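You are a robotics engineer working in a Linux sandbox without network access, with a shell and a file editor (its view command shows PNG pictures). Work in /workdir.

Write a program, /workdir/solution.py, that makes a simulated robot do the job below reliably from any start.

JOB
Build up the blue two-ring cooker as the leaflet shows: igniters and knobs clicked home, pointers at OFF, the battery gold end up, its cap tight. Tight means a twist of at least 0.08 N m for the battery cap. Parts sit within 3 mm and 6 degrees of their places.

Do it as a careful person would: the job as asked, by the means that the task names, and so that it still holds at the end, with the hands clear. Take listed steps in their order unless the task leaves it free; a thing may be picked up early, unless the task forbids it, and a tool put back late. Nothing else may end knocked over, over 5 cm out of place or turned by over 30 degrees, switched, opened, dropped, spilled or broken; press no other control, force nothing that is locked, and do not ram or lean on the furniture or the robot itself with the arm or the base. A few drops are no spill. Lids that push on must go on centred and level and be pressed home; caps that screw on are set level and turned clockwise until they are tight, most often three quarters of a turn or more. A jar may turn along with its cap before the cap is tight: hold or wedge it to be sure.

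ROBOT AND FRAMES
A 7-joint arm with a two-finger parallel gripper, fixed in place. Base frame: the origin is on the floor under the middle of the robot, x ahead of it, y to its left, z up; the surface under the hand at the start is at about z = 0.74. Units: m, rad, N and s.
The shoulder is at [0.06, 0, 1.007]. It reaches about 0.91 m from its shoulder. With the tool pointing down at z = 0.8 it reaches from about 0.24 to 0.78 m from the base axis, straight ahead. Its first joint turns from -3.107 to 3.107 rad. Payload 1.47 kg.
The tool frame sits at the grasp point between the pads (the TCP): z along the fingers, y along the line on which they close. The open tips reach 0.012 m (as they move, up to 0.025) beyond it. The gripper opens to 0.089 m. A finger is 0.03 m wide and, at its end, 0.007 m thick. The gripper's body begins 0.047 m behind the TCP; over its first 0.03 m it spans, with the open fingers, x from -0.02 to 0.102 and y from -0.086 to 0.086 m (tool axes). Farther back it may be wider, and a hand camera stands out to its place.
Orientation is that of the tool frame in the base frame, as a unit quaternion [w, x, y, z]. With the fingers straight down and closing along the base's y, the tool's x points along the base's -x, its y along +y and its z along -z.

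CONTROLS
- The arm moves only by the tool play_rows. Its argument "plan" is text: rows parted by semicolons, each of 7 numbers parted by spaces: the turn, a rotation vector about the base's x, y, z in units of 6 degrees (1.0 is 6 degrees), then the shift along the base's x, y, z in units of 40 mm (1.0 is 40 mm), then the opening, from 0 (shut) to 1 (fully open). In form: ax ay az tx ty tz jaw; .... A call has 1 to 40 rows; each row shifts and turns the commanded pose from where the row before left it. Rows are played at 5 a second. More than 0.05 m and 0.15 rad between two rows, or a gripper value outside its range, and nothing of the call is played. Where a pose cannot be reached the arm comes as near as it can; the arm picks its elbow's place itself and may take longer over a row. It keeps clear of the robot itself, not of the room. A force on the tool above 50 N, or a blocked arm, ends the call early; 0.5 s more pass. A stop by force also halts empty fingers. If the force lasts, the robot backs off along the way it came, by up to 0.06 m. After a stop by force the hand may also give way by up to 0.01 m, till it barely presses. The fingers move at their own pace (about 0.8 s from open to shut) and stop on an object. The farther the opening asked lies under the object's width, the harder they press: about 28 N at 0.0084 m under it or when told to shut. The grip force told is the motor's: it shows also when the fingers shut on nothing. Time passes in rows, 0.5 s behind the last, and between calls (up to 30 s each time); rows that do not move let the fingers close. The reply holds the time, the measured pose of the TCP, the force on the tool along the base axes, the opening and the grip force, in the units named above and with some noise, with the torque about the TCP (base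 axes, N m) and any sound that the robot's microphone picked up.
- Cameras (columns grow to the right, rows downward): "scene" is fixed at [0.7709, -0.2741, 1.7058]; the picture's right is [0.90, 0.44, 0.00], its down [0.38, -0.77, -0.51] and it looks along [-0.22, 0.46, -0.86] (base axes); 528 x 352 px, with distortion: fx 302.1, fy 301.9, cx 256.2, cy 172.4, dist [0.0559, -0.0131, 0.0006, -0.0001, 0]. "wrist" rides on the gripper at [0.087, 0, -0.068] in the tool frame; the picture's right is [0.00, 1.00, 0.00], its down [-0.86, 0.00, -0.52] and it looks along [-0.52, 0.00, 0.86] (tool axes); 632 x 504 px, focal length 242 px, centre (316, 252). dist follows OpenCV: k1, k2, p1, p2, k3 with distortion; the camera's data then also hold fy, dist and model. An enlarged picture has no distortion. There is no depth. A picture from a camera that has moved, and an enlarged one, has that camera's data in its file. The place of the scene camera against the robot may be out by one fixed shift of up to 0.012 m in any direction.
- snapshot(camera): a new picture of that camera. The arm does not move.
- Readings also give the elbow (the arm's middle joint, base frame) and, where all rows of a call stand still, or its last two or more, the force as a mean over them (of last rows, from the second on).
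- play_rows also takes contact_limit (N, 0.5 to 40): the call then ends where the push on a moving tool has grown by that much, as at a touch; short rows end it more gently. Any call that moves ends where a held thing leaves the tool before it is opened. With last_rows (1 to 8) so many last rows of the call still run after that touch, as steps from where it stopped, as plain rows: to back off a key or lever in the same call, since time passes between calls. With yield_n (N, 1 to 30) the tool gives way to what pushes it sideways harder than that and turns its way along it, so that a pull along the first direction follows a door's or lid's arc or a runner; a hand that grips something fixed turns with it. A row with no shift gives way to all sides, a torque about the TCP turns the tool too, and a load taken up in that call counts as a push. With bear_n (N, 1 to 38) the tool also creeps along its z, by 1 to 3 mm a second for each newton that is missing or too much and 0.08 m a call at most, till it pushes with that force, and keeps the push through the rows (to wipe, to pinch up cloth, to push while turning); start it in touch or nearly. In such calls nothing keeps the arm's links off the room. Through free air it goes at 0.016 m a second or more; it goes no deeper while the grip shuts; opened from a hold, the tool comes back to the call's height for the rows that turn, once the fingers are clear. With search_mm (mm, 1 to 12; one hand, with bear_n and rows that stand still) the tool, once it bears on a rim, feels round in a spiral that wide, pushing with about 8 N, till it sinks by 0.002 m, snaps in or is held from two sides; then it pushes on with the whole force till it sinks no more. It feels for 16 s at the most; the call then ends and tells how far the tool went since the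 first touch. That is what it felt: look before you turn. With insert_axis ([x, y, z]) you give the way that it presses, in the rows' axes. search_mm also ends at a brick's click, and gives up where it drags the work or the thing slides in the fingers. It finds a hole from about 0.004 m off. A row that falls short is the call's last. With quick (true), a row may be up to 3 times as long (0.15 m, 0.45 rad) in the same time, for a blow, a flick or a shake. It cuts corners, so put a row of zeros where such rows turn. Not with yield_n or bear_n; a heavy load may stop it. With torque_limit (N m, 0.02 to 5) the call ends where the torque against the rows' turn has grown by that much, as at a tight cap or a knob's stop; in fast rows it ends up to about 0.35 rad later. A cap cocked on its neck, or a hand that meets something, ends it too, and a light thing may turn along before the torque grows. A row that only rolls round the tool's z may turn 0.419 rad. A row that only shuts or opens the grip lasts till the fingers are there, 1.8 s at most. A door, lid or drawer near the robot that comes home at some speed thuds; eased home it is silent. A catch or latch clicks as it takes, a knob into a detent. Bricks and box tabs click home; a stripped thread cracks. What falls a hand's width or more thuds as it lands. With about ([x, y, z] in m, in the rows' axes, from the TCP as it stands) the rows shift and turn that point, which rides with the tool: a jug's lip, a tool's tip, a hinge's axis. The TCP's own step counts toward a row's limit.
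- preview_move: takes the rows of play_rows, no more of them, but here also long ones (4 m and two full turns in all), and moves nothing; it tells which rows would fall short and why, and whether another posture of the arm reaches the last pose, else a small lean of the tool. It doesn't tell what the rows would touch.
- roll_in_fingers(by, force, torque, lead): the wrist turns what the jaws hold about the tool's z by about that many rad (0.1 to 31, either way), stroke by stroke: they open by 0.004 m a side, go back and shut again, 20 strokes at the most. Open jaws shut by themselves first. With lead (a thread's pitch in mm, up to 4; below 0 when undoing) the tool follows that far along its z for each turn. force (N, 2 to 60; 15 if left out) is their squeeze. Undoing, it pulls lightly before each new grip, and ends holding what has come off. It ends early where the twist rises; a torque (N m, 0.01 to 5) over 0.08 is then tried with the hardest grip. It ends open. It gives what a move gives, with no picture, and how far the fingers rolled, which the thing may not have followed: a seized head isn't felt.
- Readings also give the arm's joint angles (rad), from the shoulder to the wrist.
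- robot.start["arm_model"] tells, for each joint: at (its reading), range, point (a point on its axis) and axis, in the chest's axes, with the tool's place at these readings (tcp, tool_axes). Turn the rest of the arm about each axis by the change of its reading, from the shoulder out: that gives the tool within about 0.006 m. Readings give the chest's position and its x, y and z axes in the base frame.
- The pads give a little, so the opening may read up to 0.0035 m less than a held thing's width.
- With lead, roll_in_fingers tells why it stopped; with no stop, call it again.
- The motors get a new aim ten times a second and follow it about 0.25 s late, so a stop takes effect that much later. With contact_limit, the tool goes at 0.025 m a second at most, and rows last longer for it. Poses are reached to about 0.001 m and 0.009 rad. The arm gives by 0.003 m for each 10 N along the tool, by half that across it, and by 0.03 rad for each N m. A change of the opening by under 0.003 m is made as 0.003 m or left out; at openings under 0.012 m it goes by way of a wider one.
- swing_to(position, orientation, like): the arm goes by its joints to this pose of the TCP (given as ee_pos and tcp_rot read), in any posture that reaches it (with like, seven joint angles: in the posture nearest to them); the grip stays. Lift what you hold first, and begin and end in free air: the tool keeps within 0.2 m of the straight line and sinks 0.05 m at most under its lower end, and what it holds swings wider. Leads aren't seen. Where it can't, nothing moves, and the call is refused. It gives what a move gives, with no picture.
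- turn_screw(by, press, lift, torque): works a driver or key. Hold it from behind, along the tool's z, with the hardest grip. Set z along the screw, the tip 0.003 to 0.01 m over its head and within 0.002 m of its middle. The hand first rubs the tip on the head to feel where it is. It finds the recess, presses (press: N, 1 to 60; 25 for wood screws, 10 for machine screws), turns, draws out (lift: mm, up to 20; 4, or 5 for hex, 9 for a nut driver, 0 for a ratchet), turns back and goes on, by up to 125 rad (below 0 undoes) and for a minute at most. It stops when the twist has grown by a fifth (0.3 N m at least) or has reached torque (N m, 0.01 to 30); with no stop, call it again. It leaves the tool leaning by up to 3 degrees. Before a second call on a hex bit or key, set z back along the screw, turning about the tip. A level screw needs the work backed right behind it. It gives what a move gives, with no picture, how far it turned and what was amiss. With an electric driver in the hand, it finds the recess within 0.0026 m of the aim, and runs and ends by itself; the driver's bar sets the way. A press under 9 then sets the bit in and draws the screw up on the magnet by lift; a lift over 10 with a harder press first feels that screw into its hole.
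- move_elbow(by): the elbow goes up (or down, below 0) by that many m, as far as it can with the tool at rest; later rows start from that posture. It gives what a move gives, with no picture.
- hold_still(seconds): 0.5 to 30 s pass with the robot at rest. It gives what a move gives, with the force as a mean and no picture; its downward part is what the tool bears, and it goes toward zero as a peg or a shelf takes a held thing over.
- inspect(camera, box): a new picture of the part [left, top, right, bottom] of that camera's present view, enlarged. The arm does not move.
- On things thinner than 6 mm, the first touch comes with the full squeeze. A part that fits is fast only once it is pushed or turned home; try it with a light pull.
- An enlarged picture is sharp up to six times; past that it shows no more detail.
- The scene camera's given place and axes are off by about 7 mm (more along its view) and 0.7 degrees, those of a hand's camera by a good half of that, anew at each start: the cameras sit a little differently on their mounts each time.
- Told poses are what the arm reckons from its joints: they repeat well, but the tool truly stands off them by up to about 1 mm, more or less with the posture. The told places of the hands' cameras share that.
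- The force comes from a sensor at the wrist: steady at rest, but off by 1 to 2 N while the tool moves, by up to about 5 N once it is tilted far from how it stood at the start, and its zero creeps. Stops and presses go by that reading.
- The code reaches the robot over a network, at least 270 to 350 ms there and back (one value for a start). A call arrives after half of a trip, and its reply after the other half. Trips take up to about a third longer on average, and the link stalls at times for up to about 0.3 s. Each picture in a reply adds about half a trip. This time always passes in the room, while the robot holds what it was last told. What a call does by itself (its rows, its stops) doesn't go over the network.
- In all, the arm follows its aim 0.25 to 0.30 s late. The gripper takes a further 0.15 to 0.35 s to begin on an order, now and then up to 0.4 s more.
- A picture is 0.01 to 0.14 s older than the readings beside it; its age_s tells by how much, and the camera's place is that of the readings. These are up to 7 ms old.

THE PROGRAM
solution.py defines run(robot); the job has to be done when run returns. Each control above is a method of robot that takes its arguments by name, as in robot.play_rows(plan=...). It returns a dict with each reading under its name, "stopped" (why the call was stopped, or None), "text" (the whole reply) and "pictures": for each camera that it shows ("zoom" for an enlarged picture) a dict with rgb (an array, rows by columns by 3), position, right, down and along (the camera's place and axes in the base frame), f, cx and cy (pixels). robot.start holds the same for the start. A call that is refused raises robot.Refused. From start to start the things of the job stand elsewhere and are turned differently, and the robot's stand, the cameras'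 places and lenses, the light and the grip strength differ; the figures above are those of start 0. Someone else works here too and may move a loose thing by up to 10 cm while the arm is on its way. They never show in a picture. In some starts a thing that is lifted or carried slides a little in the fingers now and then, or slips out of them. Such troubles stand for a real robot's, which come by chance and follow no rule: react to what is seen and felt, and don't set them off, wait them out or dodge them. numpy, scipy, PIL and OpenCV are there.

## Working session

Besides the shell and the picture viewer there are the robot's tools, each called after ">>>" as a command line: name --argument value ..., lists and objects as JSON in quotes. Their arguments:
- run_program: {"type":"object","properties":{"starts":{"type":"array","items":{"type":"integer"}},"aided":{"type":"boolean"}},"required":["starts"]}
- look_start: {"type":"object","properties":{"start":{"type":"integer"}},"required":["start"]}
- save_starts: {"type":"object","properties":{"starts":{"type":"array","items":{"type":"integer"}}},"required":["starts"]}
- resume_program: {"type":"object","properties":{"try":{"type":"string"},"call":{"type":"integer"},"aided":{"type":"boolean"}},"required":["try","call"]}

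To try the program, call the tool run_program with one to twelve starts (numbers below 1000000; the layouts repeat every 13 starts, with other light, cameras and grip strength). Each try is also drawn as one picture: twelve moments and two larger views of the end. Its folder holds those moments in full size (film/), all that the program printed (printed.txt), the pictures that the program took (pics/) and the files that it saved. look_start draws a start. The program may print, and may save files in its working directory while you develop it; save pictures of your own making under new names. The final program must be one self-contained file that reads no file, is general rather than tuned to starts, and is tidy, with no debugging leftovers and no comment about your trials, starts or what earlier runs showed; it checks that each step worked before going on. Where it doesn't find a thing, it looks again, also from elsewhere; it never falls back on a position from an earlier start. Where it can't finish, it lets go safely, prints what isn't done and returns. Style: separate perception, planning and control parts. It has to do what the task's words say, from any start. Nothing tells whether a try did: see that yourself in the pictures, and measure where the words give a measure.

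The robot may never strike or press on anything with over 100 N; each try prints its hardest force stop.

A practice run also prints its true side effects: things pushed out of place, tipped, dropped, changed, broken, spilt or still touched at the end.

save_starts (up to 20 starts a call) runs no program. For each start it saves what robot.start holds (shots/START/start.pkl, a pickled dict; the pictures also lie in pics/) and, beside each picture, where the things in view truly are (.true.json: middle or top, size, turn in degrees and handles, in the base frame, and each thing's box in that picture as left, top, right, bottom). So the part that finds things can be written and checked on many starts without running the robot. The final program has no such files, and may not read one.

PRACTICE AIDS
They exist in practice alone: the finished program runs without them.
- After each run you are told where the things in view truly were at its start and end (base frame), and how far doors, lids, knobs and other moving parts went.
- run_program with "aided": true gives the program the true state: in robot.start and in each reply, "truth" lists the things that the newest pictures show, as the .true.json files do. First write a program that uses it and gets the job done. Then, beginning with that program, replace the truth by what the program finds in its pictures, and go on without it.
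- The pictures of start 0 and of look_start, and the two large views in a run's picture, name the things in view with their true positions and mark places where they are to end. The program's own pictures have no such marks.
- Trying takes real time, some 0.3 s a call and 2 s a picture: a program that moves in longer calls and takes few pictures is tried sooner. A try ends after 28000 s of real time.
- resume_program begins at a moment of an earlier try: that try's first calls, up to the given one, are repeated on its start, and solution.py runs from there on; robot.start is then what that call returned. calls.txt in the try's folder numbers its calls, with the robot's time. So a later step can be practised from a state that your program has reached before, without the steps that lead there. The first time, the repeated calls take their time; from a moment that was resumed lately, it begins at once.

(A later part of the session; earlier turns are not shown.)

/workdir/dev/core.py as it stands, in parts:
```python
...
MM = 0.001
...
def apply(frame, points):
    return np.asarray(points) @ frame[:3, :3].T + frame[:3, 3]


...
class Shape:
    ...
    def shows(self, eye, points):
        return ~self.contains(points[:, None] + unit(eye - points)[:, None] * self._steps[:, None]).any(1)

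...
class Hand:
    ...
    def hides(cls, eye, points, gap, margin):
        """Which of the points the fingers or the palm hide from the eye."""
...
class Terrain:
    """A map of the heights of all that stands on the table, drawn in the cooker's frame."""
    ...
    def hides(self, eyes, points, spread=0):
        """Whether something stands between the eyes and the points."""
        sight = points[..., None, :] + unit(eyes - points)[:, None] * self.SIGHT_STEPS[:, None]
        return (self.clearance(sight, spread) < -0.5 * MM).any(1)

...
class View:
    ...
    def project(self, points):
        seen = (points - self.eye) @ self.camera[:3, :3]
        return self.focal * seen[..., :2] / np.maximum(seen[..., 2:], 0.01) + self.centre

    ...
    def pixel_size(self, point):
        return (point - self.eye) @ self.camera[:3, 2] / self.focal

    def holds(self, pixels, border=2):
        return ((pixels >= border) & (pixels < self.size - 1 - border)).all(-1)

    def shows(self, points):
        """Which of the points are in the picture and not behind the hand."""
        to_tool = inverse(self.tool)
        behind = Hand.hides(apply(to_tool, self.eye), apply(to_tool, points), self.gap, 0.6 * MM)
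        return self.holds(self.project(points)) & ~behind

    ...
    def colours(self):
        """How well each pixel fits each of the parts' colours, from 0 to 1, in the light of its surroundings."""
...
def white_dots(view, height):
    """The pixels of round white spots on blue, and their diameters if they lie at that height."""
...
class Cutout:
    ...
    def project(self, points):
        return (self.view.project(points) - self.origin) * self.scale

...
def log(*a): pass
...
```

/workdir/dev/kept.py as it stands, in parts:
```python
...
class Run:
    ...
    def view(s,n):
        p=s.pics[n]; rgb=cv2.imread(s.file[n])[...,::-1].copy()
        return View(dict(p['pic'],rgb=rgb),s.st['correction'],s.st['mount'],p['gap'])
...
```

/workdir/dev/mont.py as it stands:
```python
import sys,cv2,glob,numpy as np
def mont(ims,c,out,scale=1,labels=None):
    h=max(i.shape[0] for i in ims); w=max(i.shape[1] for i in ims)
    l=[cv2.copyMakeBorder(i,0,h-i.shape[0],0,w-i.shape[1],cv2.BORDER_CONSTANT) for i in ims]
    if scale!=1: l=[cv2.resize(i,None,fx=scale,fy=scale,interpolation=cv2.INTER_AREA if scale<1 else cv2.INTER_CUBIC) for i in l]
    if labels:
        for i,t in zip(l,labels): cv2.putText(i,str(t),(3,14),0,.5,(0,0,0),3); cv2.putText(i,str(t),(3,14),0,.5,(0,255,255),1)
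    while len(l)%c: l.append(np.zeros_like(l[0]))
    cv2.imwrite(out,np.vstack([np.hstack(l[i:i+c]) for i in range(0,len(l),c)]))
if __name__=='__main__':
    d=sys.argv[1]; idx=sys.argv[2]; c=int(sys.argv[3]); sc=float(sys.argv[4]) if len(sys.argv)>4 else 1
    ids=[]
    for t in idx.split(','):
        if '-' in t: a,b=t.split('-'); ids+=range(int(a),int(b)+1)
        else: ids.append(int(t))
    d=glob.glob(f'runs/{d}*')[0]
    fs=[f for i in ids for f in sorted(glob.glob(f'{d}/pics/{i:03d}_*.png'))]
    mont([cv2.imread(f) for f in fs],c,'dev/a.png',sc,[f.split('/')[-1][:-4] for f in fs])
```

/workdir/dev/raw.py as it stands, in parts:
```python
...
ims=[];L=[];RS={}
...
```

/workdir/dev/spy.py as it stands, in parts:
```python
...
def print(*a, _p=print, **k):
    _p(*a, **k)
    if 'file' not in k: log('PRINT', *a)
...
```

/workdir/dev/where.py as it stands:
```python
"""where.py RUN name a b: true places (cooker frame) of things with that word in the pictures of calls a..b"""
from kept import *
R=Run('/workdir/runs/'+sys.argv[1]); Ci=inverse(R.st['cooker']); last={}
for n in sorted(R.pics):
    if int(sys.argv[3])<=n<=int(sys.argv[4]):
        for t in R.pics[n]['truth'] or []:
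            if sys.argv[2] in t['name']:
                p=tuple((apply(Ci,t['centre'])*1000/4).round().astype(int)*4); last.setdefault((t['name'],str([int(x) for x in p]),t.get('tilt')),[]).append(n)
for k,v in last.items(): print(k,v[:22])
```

```bash
cd /workdir; grep -A22 "Traceback" runs/019_start60/log.txt | cut -c1-200; grep -B14 "Traceback" runs/019_start60/log.txt | cut -c1-200; cd dev; python3 drops.py 019 | cut -c1-200
```

```text
[1037] Traceback (most recent call last):
  File "solution.py", line 2236, in run
    job.build(); print('BUILT')
    ~~~~~~~~~^^
  File "solution.py", line 2263, in build
    try: return _build(self)
                ~~~~~~^^^^^^
  File "solution.py", line 2088, in build
    self.work_off()
    ~~~~~~~~~~~~~^^
  File "solution.py", line 2100, in work_off
    self.advance(step)
    ~~~~~~~~~~~~^^^^^^
  File "solution.py", line 2247, in advance
    global STEP; STEP = step; _advance(self, step)
                              ~~~~~~~~^^^^^^^^^^^^
  File "solution.py", line 2139, in advance
    self.bring(step, part, seat, unscrew=step.fastening == "thread" and beside < 2 * self.SEAT_OFFSET)
    ~~~~~~~~~~^^^^^^^^^^^^^^^^^^^^^^^^^^^^^^^^^^^^^^^^^^^^^^^^^^^^^^^^^^^^^^^^^^^^^^^^^^^^^^^^^^^^^^^^
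  File "solution.py", line 2154, in bring
    hand.insert(step, seat)
    ~~~~~~~~~~~^^^^^^^^^^^^
  File "solution.py", line 1975, in insert
[991] gripped gap 6.0 of 6.0 [-1.1 -0.3  1.3]
[994] DROP row 17 of 24 [ 81.7 150.9 173. ]
[995] PRINT right pan support: dropped for practice
[1006] search pan support ['0.36/0.93', '0.46/0.00', '0.14/0.22', '0.10/0.19', '0.09/0.19'] <est-true [-1.8  2.3 -7.1] tilt 22/27>
[1012] measure pan support e 0.69 c 0.84 moved [ 2.1 -2.3  7.5] <est-true [ 0.3 -0.   0.4] tilt 27/27>
[1012] ===== 7 small burner cap clock 2056.4
[1018] measure small burner cap e 0.78 c 0.98 moved [-1.   0.5 -0.5] <est-true [0.2 0.3 0.3] tilt 0/0>
[1018] misfit 0.3 0.1 0.3 [-0.2  0.2  0.1]
[1018] ===== 9 right pan support clock 2071.2
[1024] measure pan support e 0.69 c 0.85 moved [-0.   0.1 -0.7] <est-true [ 0.2  0.1 -0.3] tilt 27/27>
[1024] move seat cost 0.4 w 6 tilt 15
[1028] hover e 0.72 shift [ 0.1 -0.3  0. ] <est-true [ 0.4 -0.2 -0.3] tilt 27/27>
[1031] at grasp [ 0.4  0.  -0.1] [-0.3 -0.3 -0.3]
[1032] gripped gap 6.0 of 6.0 [-0.2 -0.8 -0.3]
[1037] Traceback (most recent call last):
52 84 left igniter +95 S (-322,40,-48 t90/90) (-321,40,-48 t90/90) rest5.5 (-351,59,-48 t90/90) seat2.5 (-46,120,21 t1/0) (-46,121,19 t0/0)
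52 312 ht mixing tube +51 S (115,29,8 t90/90) (115,29,8 t90/90) seat5.5 (84,121,15 t0/0)
52 381 large crown +50 S (-355,12,-43 t0/0) (-354,12,-43 t0/0) seat0.2 (-84,121,20 t0/0)
52 449 small crown +52 S (342,-44,-43 t0/0) (342,-44,-44 t0/0) seat0.2 (84,121,19 t0/0)
52 519 rge burner cap +55 S (-162,82,7 t0/0) (-162,81,7 t0/0) seat0.8 (-85,120,29 t0/0)
52 727 battery cap +93 S (34,-52,-38 t90/90) (34,-52,-38 t89/90) rest4.8 (-326,28,-39 t1/0) seat0.1 (-1,5,20 t0/0)
52 838 left knob +88 S (-99,-14,11 t0/0) (-99,-14,11 t0/0) seat0.1 (-84,0,12 t1/0) (-85,0,11 t1/0)
52 944 right knob +106 S (59,-55,-42 t127/126) (59,-55,-42 t127/126) rest7.8 (-336,17,-41 t0/0) seat0.0 (83,0,12 t1/0) (83,0,11 t1/0)
53 238 ft mixing tube +51 S (-159,135,11 t0/0) (-160,135,11 t0/0) seat0.9 (-84,121,16 t0/0)
53 342 large crown +50 S (-327,-22,-40 t10/10) (-328,-22,-40 t10/10) seat0.2 (-84,121,20 t0/0)
53 410 small crown +100 S (218,62,-43 t180/180) (218,62,-44 t180/180) rest8.4 (301,-52,-44 t180/180) rest7.1 (284,-71,-43 t0/0) seat0.2 (84,121,20 t0/0)
53 528 rge burner cap +300 SS (-83,123,30 t0/0) (-83,123,30 t0/0)
53 846 all burner cap +188 S (205,35,-46 t179/180) (205,34,-46 t179/180) rest9.3 (310,-52,-46 t180/180) rest6.3 (-337,16,-46 t0/0) seat0.7 (84,120,30 t0/0)
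53 1052 ft pan support +49 S (-422,163,-26 t8/8) (-422,163,-26 t8/8) seat0.0 (-84,121,27 t0/0)
53 1155 battery +52 S (-91,-54,-27 t0/0) (-91,-53,-27 t1/0) seat1.4 (0,5,1 t0/0)
53 1283 left knob +73 S (-171,-69,-41 t0/0) (-171,-68,-41 t1/0) seat0.4 (-83,0,12 t1/0) (-84,0,11 t1/0)
53 1375 right knob +79 S (121,-90,-41 t1/0) (121,-90,-41 t1/0) seat0.0x (84,0,12 t0/0)
54 83 left igniter +138 S (-289,-57,-48 t90/90) (-288,-57,-47 t90/90) rest4.4 !the fingers did noxxS (-232,27,-48 t90/90) rest4.4 (-128,4,4 t90/90) seat2.0 (-47,121,21 t0/0) 
54 325 ft mixing tube +79 S (-237,-10,-44 t90/90) (-237,-10,-44 t90/90) rest5.8 (-342,-51,-41 t0/180) seat0.9 (-85,121,16 t0/180)
54 493 small crown +58 S (239,70,-43 t0/0) (238,70,-43 t0/0) seat0.2 (83,121,20 t0/0)
54 569 rge burner cap +60 S (-205,56,-44 t0/0) (-205,55,-44 t0/0) seat0.7 (-86,121,30 t0/0)
54 647 all burner cap +57 S (124,104,12 t0/0) (124,104,12 t0/0) seat0.9 (83,122,30 t0/0)
54 823 battery cap +266 S (4,2,22 t13/23) (4,2,24 t24/23) seat0.2 (-2,5,20 t0/0)
54 1107 left knob +526 SxSxxSSxxSxxSxxSxxSxxSxSxx !PRINT GAVE UP the SxxxSxxSxSxxSxSxxSxxSxSxxSxx !PRINT GAVE UP the 
54 1651 right knob +103 S (79,-50,-41 t127/126) (79,-50,-41 t127/126) rest11.7 (-374,-5,-41 t1/0) seat0.0 (82,0,13 t0/0) (82,0,12 t0/0)
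55 254 ft mixing tube +74 S (-528,-3,-56 t90/90) (-528,-3,-56 t90/90) rest5.9 (-382,51,-41 t0/180) seat0.9 (-84,121,16 t0/180)
55 431 large crown +212 SxxSxxSxS (-406,174,-27 t8/8) (350,158,-25 t0/0) (-269,14,-45 t1/0) (241,7,-45 t0/0) (296,-96,-43 t0/0) (18,-68,-38 t0/0) (-103,-107,-45 t36/36) (112,
55 661 small crown +52 S (266,-66,-43 t0/0) (266,-66,-43 t0/0) seat0.2 (85,121,20 t0/0)
55 731 rge burner cap +51 S (-245,34,-45 t0/0) (-245,34,-45 t0/0) seat0.8 (-83,121,30 t1/0)
55 800 all burner cap +48 S (240,6,-45 t0/0) (241,6,-45 t0/0) seat0.8 (84,120,30 t0/0)
55 996 left knob +72 S (-101,-107,-46 t35/34) (-101,-107,-46 t35/34) seat2.4 (-84,0,13 t1/0) (-84,0,12 t0/0)
56 248 right igniter +77 S (-20,39,4 t90/90) (-20,39,5 t89/90) seat3.0 (53,121,21 t1/0) (53,121,20 t0/0)
56 485 rge burner cap +57 S (-134,80,11 t11/11) (-134,80,11 t11/11) seat0.9 (-85,121,30 t0/0)
56 560 all burner cap +55 S (211,23,-45 t0/0) (211,23,-45 t0/0) seat0.9 (83,122,30 t0/0)
56 695 battery +58 S (-43,-109,-49 t70/70) (-43,-109,-49 t70/70) rest5.2
56 753 battery +78 S (-202,-56,-45 t90/90) (-201,-56,-45 t90/90) rest7.8 (-382,4,-46 t90/90) seat3.1 (0,5,1 t0/0)
56 956 right knob +103 S (139,-55,-40 t126/126) (139,-55,-41 t127/126) rest8.2 (322,-61,-41 t0/0) seat0.2 (83,1,13 t1/0) (84,1,12 t1/0)
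57 305 large crown +51 S (-369,-48,-43 t0/0) (-369,-48,-43 t0/0) seat0.2 (-84,121,20 t0/0)
57 374 small crown +52 S (388,11,-43 t0/0) (388,11,-43 t0/0) seat0.2 (84,121,20 t0/0)
57 444 rge burner cap +51 S (-252,23,-45 t0/0) (-251,23,-45 t0/0) seat0.8 (-84,122,30 t0/0)
57 513 all burner cap +51 S (294,38,-46 t0/0) (293,38,-45 t0/0) seat0.9 (84,122,30 t0/0)
57 582 ft pan support +51 S (-257,161,-25 t0/0) (-257,161,-25 t0/0) seat0.0 (-84,122,27 t0/0)
57 826 left knob +91 S (-99,-13,16 t23/23) (-99,-13,17 t25/23) seat0.5 (-85,0,12 t1/0) (-85,0,12 t1/0)
57 935 right knob +119 S (65,-75,-41 t127/126) (66,-75,-41 t126/126) rest9.1 (300,-62,-41 t1/0) seat0.0 (84,1,13 t0/0) (84,0,12 t0/0)
58 279 ht mixing tube +53 S (250,4,-41 t0/0) (250,4,-41 t0/0) seat1.2 (85,121,15 t0/0)
58 385 small crown +59 S (204,42,-43 t0/0) (204,42,-43 t0/0) seat0.2 (85,122,19 t0/0)
58 462 rge burner cap +55 S (-201,78,-45 t0/0) (-201,78,-45 t1/0) seat0.9 (-83,122,30 t0/0)
58 535 all burner cap +54 S (222,64,-45 t0/0) (222,64,-45 t0/0) seat0.9 (85,122,30 t0/0)
58 698 battery +53 S (194,-38,-45 t91/90) (194,-38,-45 t91/90) seat4.5 (0,6,1 t0/0)
58 809 left knob +77 S (-107,-48,-42 t2/0) (-107,-48,-41 t1/0) seat8.6 (-84,0,13 t1/0) (-84,0,12 t0/0)
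58 904 right knob +79 S (94,-8,18 t33/32) (94,-8,17 t32/32) seat0.6 (84,0,13 t1/0) (84,0,11 t1/0)
59 83 left igniter +95 Sx (-198,-15,-48 t90/90) (-198,-14,-48 t90/90) !no way to take it  (-198,-14,-48 t90/90) !no way to take it  (-198,-14,-48 t90/90) !no way to take it 
59 274 ft mixing tube +34 S (-304,72,-41 t0/0) (-304,72,-41 t0/0) seat0.9
59 309 ft mixing tube +49 S (-277,80,-41 t0/0) (-277,80,-41 t0/0) seat0.9 (-84,121,16 t0/0)
59 411 large crown +112 Sx (-223,58,-43 t180/180) (-223,58,-44 t180/180) rest9.8 (-367,-19,-43 t180/180) rest6.8 (-392,-26,-43 t0/0) seat0.2 (-84,121,20 t0/0)
59 541 small crown +40 S (232,81,-43 t180/180) (232,81,-43 t180/180) rest6.5
59 581 small crown +56 S (223,63,-43 t0/0) (223,63,-43 t0/0) seat0.3 (84,121,20 t0/0)
59 655 rge burner cap +56 S (-150,83,10 t8/8) (-150,83,10 t7/8) seat0.9 (-84,122,30 t0/0)
59 729 all burner cap +57 S (133,92,12 t0/0) (133,92,13 t0/0) seat1.2 (83,121,30 t1/0)
59 803 ft pan support +34 S (-298,107,-24 t0/0) (-298,107,-24 t0/0) seat0.0
59 838 ft pan support +49 S (-251,114,-24 t0/0) (-251,114,-24 t0/0) seat0.0 (-84,122,28 t0/0)
59 1038 left knob +73 S (-189,-24,-35 t92/92) (-189,-24,-35 t92/92) seat1.9 (-84,0,13 t1/0) (-84,0,12 t1/0)
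60 83 left igniter +369 SxxxSxSxxxSxx (-371,151,-24 t0/0) (410,136,-25 t0/0) (-290,11,-45 t0/0) (258,23,-45 t0/0) (-423,-46,-43 t0/0) (360,-81,-43 t0/0) (123,-85,-38 t0/0) (-
60 609 ft mixing tube +101 S (-46,-129,-56 t90/90) (-46,-129,-56 t90/90) rest8.6 (135,4,8 t90/90) rest5.2 (-222,91,-42 t0/180) seat0.9 (-84,120,16 t0/180)
60 764 large crown +58 S (-201,70,-43 t0/0) (-201,70,-43 t0/0) seat0.3 (-84,121,20 t0/0)
60 995 ht pan support +44 S (221,122,6 t27/27) (220,122,5 t27/27) seat0.4 !PRINT  average
61 108 left igniter +71 S (-95,83,9 t90/90) (-95,83,9 t90/90) seat4.9 (-46,121,21 t0/0) (-47,121,20 t0/0)
61 197 right igniter +100 S (185,-53,-48 t90/90) (186,-53,-48 t90/90) rest7.1 (128,6,4 t90/90) seat2.0 (54,121,21 t0/0) (54,121,20 t0/0)
61 380 ht mixing tube +49 S (96,96,16 t0/0) (96,96,16 t0/0) seat1.2 (84,122,16 t0/0)
61 447 large crown +62 S (-259,69,-40 t8/9) (-260,69,-40 t8/9) seat0.2 (-84,122,20 t0/0)
61 527 small crown +52 S (285,-20,-37 t34/34) (285,-20,-37 t34/34) seat0.4 (85,122,20 t0/0)
61 597 rge burner cap +40 S (-123,97,23 t40/39) (-123,97,24 t40/39) seat1.4
61 637 rge burner cap +55 S (-130,86,12 t1/0) (-129,86,12 t0/0) seat0.8 (-83,121,30 t0/0)
61 710 all burner cap +55 S (118,92,12 t0/0) (118,92,12 t0/0) seat1.0 (84,121,30 t1/0)
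61 780 ft pan support +48 S (-374,211,-26 t8/8) (-375,211,-26 t8/8) seat0.1 (-84,122,27 t0/0)
61 846 ht pan support +67 S (68,120,30 t3/3) (69,120,31 t3/3) seat0.0 (85,122,28 t0/0)
61 928 battery +34 S (-60,-72,-27 t1/0) (-60,-72,-28 t1/0) seat1.4
61 963 battery +62 S (-15,-94,-45 t90/90) (-15,-94,-45 t90/90) seat4.4 (1,6,1 t0/0)
61 1043 battery cap +130 S (79,-114,-51 t180/180) (80,-114,-51 t180/180) rest7.8 (-334,4,-38 t90/90) rest3.8 (-350,-3,-39 t0/0) seat0.1 (0,5,19 t0/0)
61 1249 right knob +76 S (157,-67,-41 t1/0) (157,-67,-41 t1/0) seat0.0 (84,0,13 t1/0) (84,0,12 t0/0)
62 324 large crown +128 SxxxSxxSx (-142,110,14 t0/0) (-142,110,14 t0/0) seat0.2 (-84,121,20 t0/0)
62 470 small crown +49 S (379,128,-43 t0/0) (379,128,-43 t0/0) seat0.2 (83,122,20 t0/0)
62 537 rge burner cap +55 S (-164,86,7 t0/0) (-164,86,7 t0/0) seat0.9 (-83,122,31 t0/0)
62 610 all burner cap +54 S (195,51,-44 t0/0) (195,51,-45 t0/0) seat2.2 (83,120,30 t0/0)
62 819 left knob +66 S (-125,-51,-41 t1/0) (-125,-51,-42 t2/0) seat1.7 (-84,0,12 t1/0)
62 903 right knob +72 S (143,-67,-35 t92/92) (143,-67,-35 t92/92) seat3.9 (84,0,13 t1/0) (84,0,12 t0/0)
63 83 left igniter +100 S (126,48,4 t90/90) (125,48,4 t90/90) rest4.6 (134,4,4 t90/90) seat1.9 (-48,121,21 t0/0) (-47,121,20 t0/0)
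63 569 ft mixing tube +48 S (-168,166,8 t90/90) (-168,166,8 t90/90) rest6.3
63 617 ft mixing tube +78 S (-245,160,-44 t90/90) (-246,160,-44 t90/90) rest6.7 (-383,59,-41 t0/0) seat0.9 (-84,121,16 t0/0)
63 713 ht mixing tube +49 S (166,105,10 t0/0) (166,105,11 t0/0) seat1.2 (83,121,16 t0/0)
63 780 large crown +55 S (-262,45,-36 t23/23) (-262,46,-36 t23/23) seat0.3 (-84,121,20 t0/0)
63 853 small crown +124 SxxxSxxS (125,115,14 t0/0) (125,115,14 t0/0) seat0.2 (83,121,20 t0/0)
63 992 rge burner cap +35 S (-290,12,-45 t1/0) (-290,12,-45 t1/0) seat1.0
63 1027 rge burner cap +247 SS (-85,120,30 t0/0) (-85,120,30 t1/0)
63 1296 all burner cap +54 S (120,108,18 t35/35) (120,108,18 t35/35) seat1.0 (83,122,31 t0/0)
63 1504 left knob +95 S (-108,-58,-40 t126/126) (-108,-58,-40 t126/126) rest12.5 (222,-9,-41 t0/0) seat0.0 (-84,0,13 t1/0) (-84,0,12 t0/0)
```

```bash
cd /workdir; sed -n '1,110p' runs/019_start63/log.txt | cut -c1-190 | grep -v "hover\|at grasp\|gripped\|fixture"; cd dev; python3 where.py 019_start63 igniter 0 600; cat se.py show.py raw.py
```

```text
[1] swing
[34] calibrated 11 34 [ 1.1 -3.9 -0.7] [ 422.4 -169.5  804.5]
[64] ===== 0 left igniter clock 121.3
[70] measure igniter e 0.55 c 0.65 moved [-0.9 -0.7  1.1] <est-true [0.5 0.2 0.7] tilt 90/90>
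[70] move seat cost 3.9 w 9 tilt 52
[82] DROP row 9 of 22 [128.6  38.9  61.1]
[83] PRINT left igniter: dropped for practice
[88] swing
[97] search igniter ['0.38/0.40', '0.30/0.40', '0.22/0.40', '0.18/0.40', '0.17/0.40'] <est-true [0.2 0.9 0.1] tilt 90/90>
[103] measure igniter e 0.53 c 0.40 moved [-0.1 -0.  -0.2] <est-true [ 0.1  0.9 -0.1] tilt 90/90>
[109] measure igniter e 0.53 c 0.40 moved [-0.   0.2 -0.2] <est-true [ 0.1  1.1 -0.3] tilt 90/90>
[109] move rest cost 4.6 w 9 tilt 0
[122] hold e 0.57 shift [-0.2 -0.4 -0.3] turn [0.  0.4 0.2] <est-true [0.3 0.2 0.8] tilt 89/90>
[126] set down [ 0.1 -0.4 -0.1] [-0.1  0.3  0.6]
[134] measure igniter e 0.57 c 0.40 moved [-0.7  1.5  0. ] <est-true [ 0.6  0.7 -0.1] tilt 90/90>
[134] move seat cost 1.9 w 9 tilt 67
[147] hold e 0.37 shift [-0.3 -0.4 -0.4] turn [ 0.4 -0.6 -0.1] <est-true [0.7 0.5 0.6] tilt 1/1>
[152] lowered [ 0.1 -0.2  6.5] lift 0.0 [-0.2 -0.2  0.2]
[155]    pushed [-1.7 -0.3  7. ] 0.0
[156] eased in [ 0.3 -0.2  6.5] [-0.1 -0.2  0.2]
[157] STOP play_rows stopped in row 2: it sank and bears again, or is held from two sides; the commanded pose is now the measured one
[157]    felt stopped in row 2: it sank and bears again, or is held from two sides; the commanded pose is now the measured one [ 0.  -0.3  0.8] ['chest axes: [[1.0, 0.0, 0.0], [0.0, 1.0, 0.0
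[157] felt in [ 0.2 -1.1  1.2] [ 0.  -0.3  0.8]
[165] measure igniter e 0.62 c 0.40 moved [0.1 0.9 0.1] <est-true [0.5 0.7 0. ] tilt 0/0>
[165] misfit 0.9 1.6 0.4 [-1.  -0.   1.6]
[171] press touch True [ 0.4  0.7 -4. ] [-0.2  0.1  0.3]
[175] SOUND snap
[175]    pushed [-5.4  0.9 15.9] 1.2
[176] pressed [ 0.7  0.3 -5.1] [-0.1 -0.1  0.5] 1
[183] measure igniter e 0.64 c 0.40 moved [-0.  -0.5 -1.1] <est-true [0.5 0.2 0.9] tilt 0/0>
[183] misfit 0.4 0.5 0.1 [-0.4 -0.   0.5]
[183] ===== 1 right igniter clock 376.5
[189] measure igniter e 0.21 c 0.33 moved [-0.7  1.8  1.2] <est-true [  97.4 -360.1  -70.9] tilt 90/0>
[196] measure igniter e 0.23 c 0.50 moved [-0.6  2.1  1.1] <est-true [  97.4 -359.7  -71. ] tilt 91/0>
[205] search igniter ['0.27/0.54', '0.21/0.90', '0.19/0.73', '0.18/0.86', '0.20/0.28'] <est-true [  98.4 -359.1  -66.5] tilt 91/0>
[211] measure igniter e 0.27 c 0.35 moved [-0.1 -7.3 -6.2] <est-true [  98.3 -366.4  -72.8] tilt 89/0>
[217] measure igniter e 0.20 c 0.19 moved [ 1.  -1.1 -1.8] <est-true [  -3.5 -473.   -73.2] tilt 104/0>
[220] measure igniter e 0.23 c 0.00 moved [  7.8 -13.1   0.3] <est-true [ 103.8 -471.9  -70.5] tilt 91/0>
[220] search igniter ['0.21/0.94', '0.31/0.26', '0.15/0.40', '0.10/0.51', '0.00/0.40'] <est-true [ -40.7 -475.3  -50. ] tilt 112/0>
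[226] measure igniter e 0.12 c 0.32 moved [ -5.3  -8.6 -16.4] <est-true [ -46.3 -484.4  -67.1] tilt 88/0>
[236] swing
[249] swing
[270] search igniter ['0.27/0.40', '0.22/0.40', '0.20/0.40', '0.16/0.40', '0.18/0.16'] <est-true [ 72.8 114.5 -19.6] tilt 86/0>
[276] measure igniter e 0.14 c 0.40 moved [-3.7 -0.2  5.6] <est-true [ 69.1 114.4 -13.8] tilt 94/0>
[282] measure igniter e 0.25 c 0.40 moved [-1.1  2.6 -1.7] <est-true [  65.5 -209.6  -14.5] tilt 88/0>
[288] measure igniter e 0.07 c 0.40 moved [-0.2  0.2  1. ] <est-true [-128.8  -98.7  -15.3] tilt 90/0>
[288] search igniter ['0.22/0.55', '0.25/0.30', '0.26/0.25', '0.23/0.29', '0.13/1.00'] <est-true [  63.  -471.5  -71.7] tilt 87/0>
[295] measure igniter e 0.21 c 0.52 moved [ 0.4 -0.5 -0.6] <est-true [  63.5 -472.1  -72.4] tilt 84/0>
[302] measure igniter e 0.19 c 0.28 moved [-3.1  6.5  1.3] <est-true [-46.9 -28.6  23.7] tilt 92/90>
[308] measure pan support e 0.62 c 0.60 moved [ 0.1 -0.2  0.1] <est-true [0.3 0.6 1.1] tilt 0/0>
[314] measure pan support e 0.69 c 0.73 moved [ 0.  -0.2  0. ] <est-true [0.9 0.2 1. ] tilt 8/8>
[320] measure large burner cap e 0.75 c 0.82 moved [ 0.4 -0.   0.2] <est-true [0.4 0.4 0.6] tilt 1/0>
[326] measure small burner cap e 0.76 c 0.77 moved [-0.3  0.3 -0. ] <est-true [0.6 0.9 0.4] tilt 0/0>
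[332] measure large crown e 0.68 c 0.62 moved [0.3 0.1 0.8] <est-true [0.1 0.1 0.9] tilt 23/23>
[338] measure small crown e 0.70 c 0.97 moved [-0.3 -0.1  0.3] <est-true [0.3 0.1 0.4] tilt 36/36>
[344] measure battery cap e 0.67 c 0.85 moved [ 0.2 -0.3 -0. ] <est-true [ 0.5  0.4 -0.2] tilt 0/0>
[350] measure knob e 0.60 c 0.97 moved [0.6 0.2 0.7] <est-true [0.8 0.8 0.5] tilt 1/0>
[356] measure knob e 0.63 c 0.98 moved [ 0.3 -0.2  0.6] <est-true [0.8 0.6 0.8] tilt 0/0>
[362] measure battery e 0.74 c 0.67 moved [ 0.1 -0.1 -0.1] <est-true [0.4 0.6 0.5] tilt 0/0>
[368] measure mixing tube e 0.74 c 0.84 moved [0.5 0.1 0.9] <est-true [0.3 0.4 0.6] tilt 0/0>
[374] measure mixing tube e 0.77 c 0.76 moved [-0.4 -0.4  0.5] <est-true [0.4 0.6 0.7] tilt 0/0>
[411] search igniter ['0.27/0.34', '0.18/0.40', '0.17/0.40', '0.16/0.40', '0.16/0.28'] <est-true [0.3 0.3 0.4] tilt 89/90>
[415] swing
[421] measure igniter e 0.48 c 0.23 moved [0.3 0.3 0.4] <est-true [0.6 0.7 0.8] tilt 90/90>
[421] search igniter ['0.23/0.40', '0.19/1.00', '0.18/0.40', '0.14/0.40', '0.12/0.49'] <est-true [-46.6 -39.5   8.7] tilt 122/90>
[427] measure igniter e 0.06 c 0.00 moved [ 1.5 -0.4 -3.4] <est-true [-45.3 -40.    5.6] tilt 134/90>
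[433] measure igniter e 0.15 c 1.00 moved [ 0.9 -1.6 -0.8] <est-true [ -62.3 -494.5  -72.6] tilt 76/0>
[469] search igniter ['0.20/0.95', '0.20/0.40', '0.19/0.40', '0.19/0.40', '0.21/0.31'] <est-true [-205.  -450.2  -73.1] tilt 93/0>
[473] swing
[479] measure igniter e 0.15 c 0.00 moved [-7.8 -7.1 -3.9] <est-true [-214.5 -459.   -77.1] tilt 90/0>
[485] measure igniter e 0.10 c 0.40 moved [0.3 0.2 0.2] <est-true [-76.7  41.4 -11.1] tilt 95/0>
[485] search igniter ['0.23/0.40', '0.21/0.40', '0.13/1.00', '0.15/0.40', '0.12/0.33'] <est-true [-11.   39.9  -9.8] tilt 65/0>
[491] measure igniter e 0.08 c 0.40 moved [0.2 0.1 1. ] <est-true [-10.8  39.9  -8.6] tilt 73/0>
[497] measure igniter e 0.10 c 0.40 moved [-1.5 -0.2 -3.8] <est-true [  -8.2 -119.7  -14.5] tilt 71/0>
[533] search igniter ['0.28/0.40', '0.14/0.40', '0.19/0.12', '0.13/0.40', '0.13/0.40'] <est-true [ -78.6 -118.1  -15.2] tilt 13/0>
[539] measure igniter e 0.04 c 0.40 moved [0.9 0.2 0.1] <est-true [ -77.7 -117.9  -15.1] tilt 17/0>
[539] search igniter ['0.26/0.83', '0.28/0.40', '0.20/0.50', '0.22/0.31', '0.13/0.40'] <est-true [ -56.2 -494.4  -74. ] tilt 87/0>
[545] measure igniter e 0.20 c 0.78 moved [0.6 0.3 1. ] <est-true [ -55.8 -494.1  -72.8] tilt 91/0>
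[551] measure igniter e 0.03 c 0.40 moved [-0.6  0.  -0.8] <est-true [ -79.2 -118.1  -15.9] tilt 11/0>
[551] PRINT GAVE UP the igniter was not found
[551] ===== 2 left mixing tube clock 1120.2
[557] measure mixing tube e 0.76 c 0.82 moved [0.2 0.  0.3] <est-true [0.5 0.5 0.8] tilt 0/0>
[557] move seat cost 0.9 w 16 tilt 22
[568] DROP row 25 of 59 [-162.8  127.9   66.7]
[569] PRINT left mixing tube: dropped for practice
[580] search mixing tube ['0.59/0.60'] <est-true [ 0.3  0.3 -0.1] tilt 89/90>
[586] measure mixing tube e 0.74 c 0.65 moved [-0.  -0.3  0.3] <est-true [0.3 0.1 0.2] tilt 90/90>
[592] measure mixing tube e 0.71 c 0.53 moved [0.2 0.1 0.3] <est-true [0.4 0.2 0.5] tilt 90/90>
[592] move rest cost 6.3 w 16 tilt 60
[596] swing
[609] REFUSED swing_to it found no way there; nothing moved
[610] REFUSED swing_to it found no way there; nothing moved
[614] REFUSED swing_to it found no way there; nothing moved
[615] REFUSED swing_to it found no way there; nothing moved
('igniter battery', '[-16, -88, -28]', 0) [4, 7, 10, 13, 16, 19, 22, 25, 28, 31, 34, 37, 40, 43, 46, 49, 52, 55, 58, 61, 64, 67]
('spark igniter', '[-200, -48, -48]', 90) [4, 7, 10, 13, 16, 19, 22, 25, 28, 31, 34, 37, 40, 43, 46, 49, 52, 55, 58, 61, 64, 67]
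('spark igniter', '[248, -24, -48]', 90) [4, 7, 10, 13, 16, 19, 22, 25, 28, 31, 34, 37, 40, 43, 46, 49, 52, 55, 58, 61, 64, 67]
('spark igniter', '[128, 48, 4]', 90) [91, 94, 97, 100, 103, 106, 109, 113]
('spark igniter', '[136, 8, 32]', 90) [122]
('spark igniter', '[132, 4, 4]', 90) [131, 134, 138]
('spark igniter', '[-48, 120, 52]', 1) [147]
('spark igniter', '[-48, 120, 20]', 0) [162, 165]
('spark igniter', '[-48, 120, 16]', 0) [180, 183, 186, 189, 192, 196, 199, 202, 205, 208, 211, 214, 217, 220, 223, 226, 229, 232, 239, 242, 245, 252]
"""se.py RUN:n ...: re-runs kept searches."""
from kept import *
from multiprocessing import Pool
def one(a):
    r,n=a.split(':'); R=Run('/workdir/runs/'+r); k=[k for k in R.kept if k['tag']=='search' and k['n']==int(n)][0]; kind=KINDS[k['kind']]
    ns=[m for m in sorted(R.pics) if m<=int(n)][-k['count']:]; V=[R.view(m) for m in ns]; T=R.terrain(k); out=''
    for ig in ('parts','nothing'):
        t0=time.time(); ms=find_parts(kind,1,V,T,k['area'],ig)
        out+=f"{a} {kind.name} {ig} {time.time()-t0:.0f}s "+' '.join('%.2f/%.2f%s'%(m.edges,m.colours,'*'+R.err(ns[-1],kind,m.frame) if hit(R,ns[-1],kind,m.frame) else '') for m in ms[:5])+'\n'
    return out
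def hit(R,n,kind,f):
    e=R.err(n,kind,f); return e and np.linalg.norm(np.array(e[1:e.index(']')].split(),float))<9
if __name__=='__main__': print(*Pool(2).map(one,sys.argv[1:],1),sep='')
"""show.py run n [n...]: pictures at or before these calls, with the found outline where one was kept."""
from kept import *
R=Run('/workdir/runs/'+sys.argv[1]); ims=[];L=[]
for n in map(int,sys.argv[2:]):
    m=max(m for m in R.pics if m<=n); v=R.view(m); im=np.ascontiguousarray(v.rgb[...,::-1])
    ks=[k for k in R.kept if 'found' in k and (k['n']==m or (k['tag']=='measure' and k['n']==min([x for x in R.pics if x>m] or [0])))]
    if ks: draw(v,KINDS[ks[0]['kind']].shape,ks[0]['found'],im)
    ims.append(im); L.append(m)
mont(ims,min(3,len(ims)),'/workdir/dev/a.png',.62,L)
"""raw.py RUN:n ...: the pictures without marks"""
from kept import *
ims=[];L=[];RS={}
for a in sys.argv[1:]:
    r,n=a.split(':'); R=RS.setdefault(r,None) or Run('/workdir/runs/'+r); RS[r]=R
    m=max(m for m in R.pics if m<=int(n)); ims.append(np.ascontiguousarray(R.view(m).rgb[...,::-1])); L.append(r[-2:]+':%d'%m)
mont(ims,min(3,len(ims)),'/workdir/dev/a.png',.62,L)
```

```bash
cd /workdir/dev; cat > sp.py <<'EOF'
"""sp.py RUN n x y z [half]: crops around a cooker-frame point (mm) in the pictures of the search kept at n (or the 10 before n)"""
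from kept import *
R=Run('/workdir/runs/'+sys.argv[1]); n=int(sys.argv[2]); p=apply(R.st['cooker'],np.array(sys.argv[3:6],float)*MM); half=float(sys.argv[6])*MM if len(sys.argv)>6 else .05
k=[k for k in R.kept if k['tag']=='search' and k['n']==n]; ims=[];L=[]
for m in [m for m in sorted(R.pics) if m<=n][-(k[0]['count'] if k else 10):]:
    v=R.view(m); q=v.project(p)
    if v.holds(q[None])[0]:
        h=half/v.pixel_size(p); s=150/h; im=cv2.warpAffine(v.rgb[...,::-1],np.array([[s,0,150-s*q[0]],[0,s,150-s*q[1]]]),(300,300),flags=cv2.INTER_CUBIC); ims.append(im); L.append(m)
mont(ims,min(4,len(ims)),'/workdir/dev/a.png',1,L)
EOF
python3 sp.py 019_start63 64 -200 -48 -48; cp a.png b.png; python3 show.py 019_start63 418 421; python3 raw.py 019_start63:418 019_start63:421
```

```text
(no output)
```

View /workdir/dev/b.png

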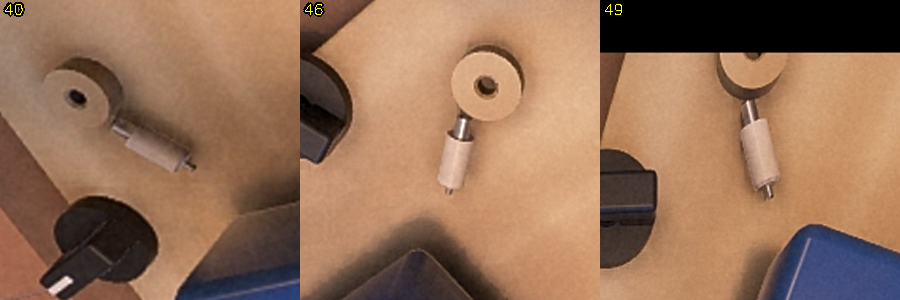

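View /workdir/dev/a.png

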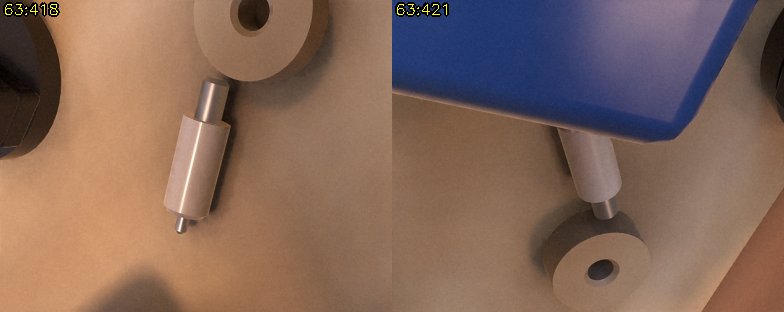

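```bash
cd /workdir/dev; cat > w1.py <<'EOF'
from kept import *
from multiprocessing import Pool
np.set_printoptions(precision=2,suppress=True)
def chroma(c): l=np.log(np.array(c,float)+20); return np.array([l[0]-l[1],l[1]-l[2]])
def one(d):
    R=Run(d); n0=R.states[0]['n']; ns=[n for n in sorted(R.pics) if n<=n0]; C=R.st['cooker']; dots=[]; ig=[]; bo=[]; pc=[]
    for n in ns[:-10]:
        v=R.view(n); px,di=white_dots(v,C[2,3])
        for p in px[di>.007]: x,y=np.round(p).astype(int); dots.append(v.rgb[y-2:y+3,x-2:x+3].reshape(-1,3).mean(0))
    for n in ns[-10:]:
        v=R.view(n)
        for t in R.pics[n]['truth']:
            if t['name']=='spark igniter':
                c=np.array(t['centre'])
                if v.shows(c[None])[0] and not Terrain(C).hides(v.eye,c[None])[0]:
                    x,y=np.round(v.project(c)).astype(int); ig.append(v.rgb[y-2:y+3,x-2:x+3].reshape(-1,3).mean(0)); pc.append(v.colours['pale'][y-2:y+3,x-2:x+3].mean())
                    bo.append(np.median(v.rgb[max(0,y-40):y+40,max(0,x-40):x+40].reshape(-1,3),0))
    dots,ig,bo=(np.median(a,0) for a in (dots,ig,bo))
    return f"{d[-11:]} dot {dots.round()} {chroma(dots)} ign {ig.round()} {chroma(ig)} board {bo.round()} {chroma(bo)} | ign-dot {chroma(ig)-chroma(dots)} board-dot {chroma(bo)-chroma(dots)} pale {np.median(pc):.2f}"
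if __name__=='__main__':
    D=[d for d in sorted(glob.glob('/workdir/runs/01[789]*')) if os.path.exists(d+'/states.pkl')]
    print(*Pool(2).map(one,D,1),sep='\n')
EOF
export OMP_NUM_THREADS=1 OPENBLAS_NUM_THREADS=1; time python3 w1.py | sed 's/\. / /g; s/  */ /g'
```

```text
017_start26 dot [235 225 225.] [0.04 0 ] ign [228 223 222.] [0.02 0 ] board [212 192 157.] [0.09 0.18] | ign-dot [-0.02 0 ] board-dot [0.05 0.18] pale 1.00
017_start27 dot [213 200 200.] [ 0.06 -0 ] ign [189 168 173.] [ 0.11 -0.02] board [153 128 103.] [0.16 0.19] | ign-dot [ 0.05 -0.02] board-dot [0.1 0.19] pale 1.00
017_start28 dot [231 224 219.] [0.03 0.02] ign [219 212 211.] [0.03 0 ] board [165 124 99.] [0.25 0.19] | ign-dot [ 0 -0.02] board-dot [0.22 0.17] pale 1.00
017_start29 dot [241 207 189.] [0.14 0.09] ign [252 229 209.] [0.09 0.08] board [254 218 178.] [0.14 0.18] | ign-dot [-0.05 -0 ] board-dot [0 0.1] pale 0.95
017_start30 dot [191 185 190.] [ 0.03 -0.03] ign [176 166 162.] [0.05 0.02] board [159 135 112.] [0.14 0.16] | ign-dot [0.02 0.05] board-dot [0.11 0.19] pale 1.00
017_start31 dot [201 188 188.] [0.06 0 ] ign [180 162 153.] [0.1 0.05] board [132 102 86.] [0.22 0.14] | ign-dot [0.03 0.04] board-dot [0.16 0.14] pale 1.00
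017_start32 dot [232 225 222.] [0.03 0.01] ign [219 211 210.] [0.03 0 ] board [214 201 188.] [0.06 0.06] | ign-dot [ 0 -0.01] board-dot [0.03 0.05] pale 0.96
017_start33 dot [183 181 194.] [ 0.01 -0.06] ign [173 175 181.] [-0.01 -0.03] board [122 102 86.] [0.16 0.13] | ign-dot [-0.02 0.03] board-dot [0.15 0.19] pale 1.00
017_start35 dot [207 201 205.] [ 0.03 -0.02] ign [177 173 187.] [ 0.02 -0.07] board [142 122 104.] [0.13 0.14] | ign-dot [-0.01 -0.05] board-dot [0.1 0.15] pale 1.00
017_start36 dot [212 194 190.] [0.08 0.02] ign [188 169 164.] [0.09 0.03] board [130 96 83.] [0.26 0.12] | ign-dot [0.02 0.01] board-dot [0.18 0.1 ] pale 1.00
017_start37 dot [254 245 237.] [0.03 0.03] ign [220 200 184.] [0.09 0.07] board [201 186 172.] [0.07 0.07] | ign-dot [0.06 0.04] board-dot [0.03 0.04] pale 1.00
017_start38 dot [191 177 171.] [0.07 0.03] ign [169 165 164.] [0.02 0.01] board [116 92 74.] [0.19 0.18] | ign-dot [-0.05 -0.03] board-dot [0.12 0.15] pale 1.00
018_start39 dot [214 199 196.] [0.06 0.02] ign [180 170 168.] [0.05 0.01] board [166 132 102.] [0.2 0.22] | ign-dot [-0.01 -0 ] board-dot [0.14 0.2 ] pale 0.86
018_start40 dot [205 199 199.] [0.03 0 ] ign [191 184 181.] [0.03 0.02] board [153 127 105.] [0.16 0.16] | ign-dot [0.01 0.02] board-dot [0.14 0.16] pale 1.00
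018_start41 dot [227 221 222.] [ 0.02 -0 ] ign [219 208 205.] [0.04 0.01] board [154 117 96.] [0.24 0.16] | ign-dot [0.02 0.02] board-dot [0.22 0.17] pale 1.00
018_start43 dot [204 196 199.] [ 0.04 -0.01] ign [183 173 178.] [ 0.05 -0.02] board [168 143 120.] [0.15 0.15] | ign-dot [ 0.01 -0.01] board-dot [0.11 0.16] pale 1.00
018_start45 dot [217 209 216.] [ 0.03 -0.03] ign [205 197 184.] [0.04 0.06] board [206 191 174.] [0.07 0.08] | ign-dot [0 0.09] board-dot [0.04 0.11] pale 0.80
018_start46 dot [213 201 202.] [ 0.05 -0 ] ign [198 186 187.] [ 0.06 -0 ] board [156 123 103.] [0.2 0.15] | ign-dot [0 0.] board-dot [0.15 0.15] pale 1.00
018_start47 dot [228 215 208.] [0.05 0.03] ign [231 218 209.] [0.05 0.04] board [223 202 173.] [0.09 0.14] | ign-dot [0 0.01] board-dot [0.04 0.11] pale 1.00
018_start48 dot [168 182 193.] [-0.07 -0.05] ign [164 177 188.] [-0.07 -0.05] board [153 157 147.] [-0.02 0.06] | ign-dot [ 0 -0.] board-dot [0.05 0.11] pale 1.00
018_start49 dot [195 190 188.] [0.02 0.01] ign [185 178 176.] [0.03 0.01] board [132 106 87.] [0.19 0.16] | ign-dot [0.01 0 ] board-dot [0.16 0.16] pale 1.00
018_start50 dot [241 226 220.] [0.06 0.03] ign [233 214 205.] [0.07 0.04] board [224 203 181.] [0.09 0.1 ] | ign-dot [0.02 0.01] board-dot [0.03 0.08] pale 1.00
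018_start51 dot [176 166 167.] [ 0.05 -0 ] ign [133 138 147.] [-0.03 -0.06] board [105 86 72.] [0.16 0.15] | ign-dot [-0.08 -0.06] board-dot [0.11 0.15] pale 1.00
019_start52 dot [236 226 226.] [0.04 0 ] ign [193 176 162.] [0.08 0.07] board [177 145 114.] [0.18 0.21] | ign-dot [0.04 0.07] board-dot [0.14 0.21] pale 1.00
019_start53 dot [185 177 184.] [ 0.04 -0.03] ign [171 166 169.] [ 0.03 -0.02] board [130 107 90.] [0.17 0.15] | ign-dot [-0.01 0.01] board-dot [0.13 0.18] pale 1.00
019_start54 dot [237 223 220.] [0.05 0.01] ign [209 192 189.] [0.07 0.01] board [126 94 78.] [0.24 0.16] | ign-dot [0.02 0 ] board-dot [0.19 0.14] pale 1.00
019_start55 dot [211 207 211.] [ 0.02 -0.02] ign [200 203 211.] [-0.01 -0.04] board [189 179 166.] [0.05 0.07] | ign-dot [-0.03 -0.02] board-dot [0.03 0.09] pale 1.00
019_start56 dot [220 209 206.] [0.05 0.01] ign [206 194 187.] [0.06 0.03] board [186 158 128.] [0.14 0.19] | ign-dot [0.01 0.02] board-dot [0.1 0.17] pale 1.00
019_start57 dot [252 242 244.] [ 0.03 -0.01] ign [228 204 193.] [0.1 0.05] board [184 144 115.] [0.22 0.19] | ign-dot [0.07 0.05] board-dot [0.18 0.2 ] pale 1.00
019_start58 dot [234 225 228.] [ 0.03 -0.01] ign [225 212 215.] [ 0.05 -0.01] board [245 231 214.] [0.05 0.07] | ign-dot [0.02 0 ] board-dot [0.02 0.08] pale 0.83
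019_start59 dot [218 215 213.] [0.01 0.01] ign [211 208 207.] [0.01 0.01] board [158 130 105.] [0.17 0.18] | ign-dot [-0 -0.] board-dot [0.16 0.17] pale 1.00
019_start60 dot [226 224 219.] [0.01 0.02] ign [208 205 193.] [0.01 0.05] board [186 176 156.] [0.05 0.11] | ign-dot [0 0.03] board-dot [0.04 0.09] pale 1.00
019_start61 dot [200 196 190.] [0.02 0.03] ign [188 183 169.] [0.02 0.07] board [154 134 108.] [0.12 0.19] | ign-dot [0.01 0.04] board-dot [0.1 0.16] pale 1.00
019_start62 dot [221 217 215.] [0.02 0.01] ign [199 191 183.] [0.04 0.04] board [160 130 100.] [0.19 0.22] | ign-dot [0.02 0.03] board-dot [0.17 0.21] pale 1.00
019_start63 dot [240 212 205.] [0.11 0.03] ign [214 194 193.] [0.09 0 ] board [211 178 156.] [0.15 0.12] | ign-dot [-0.02 -0.03] board-dot [0.04 0.09] pale 0.81
real	0m10.213s
user	0m17.570s
sys	0m0.991s
```

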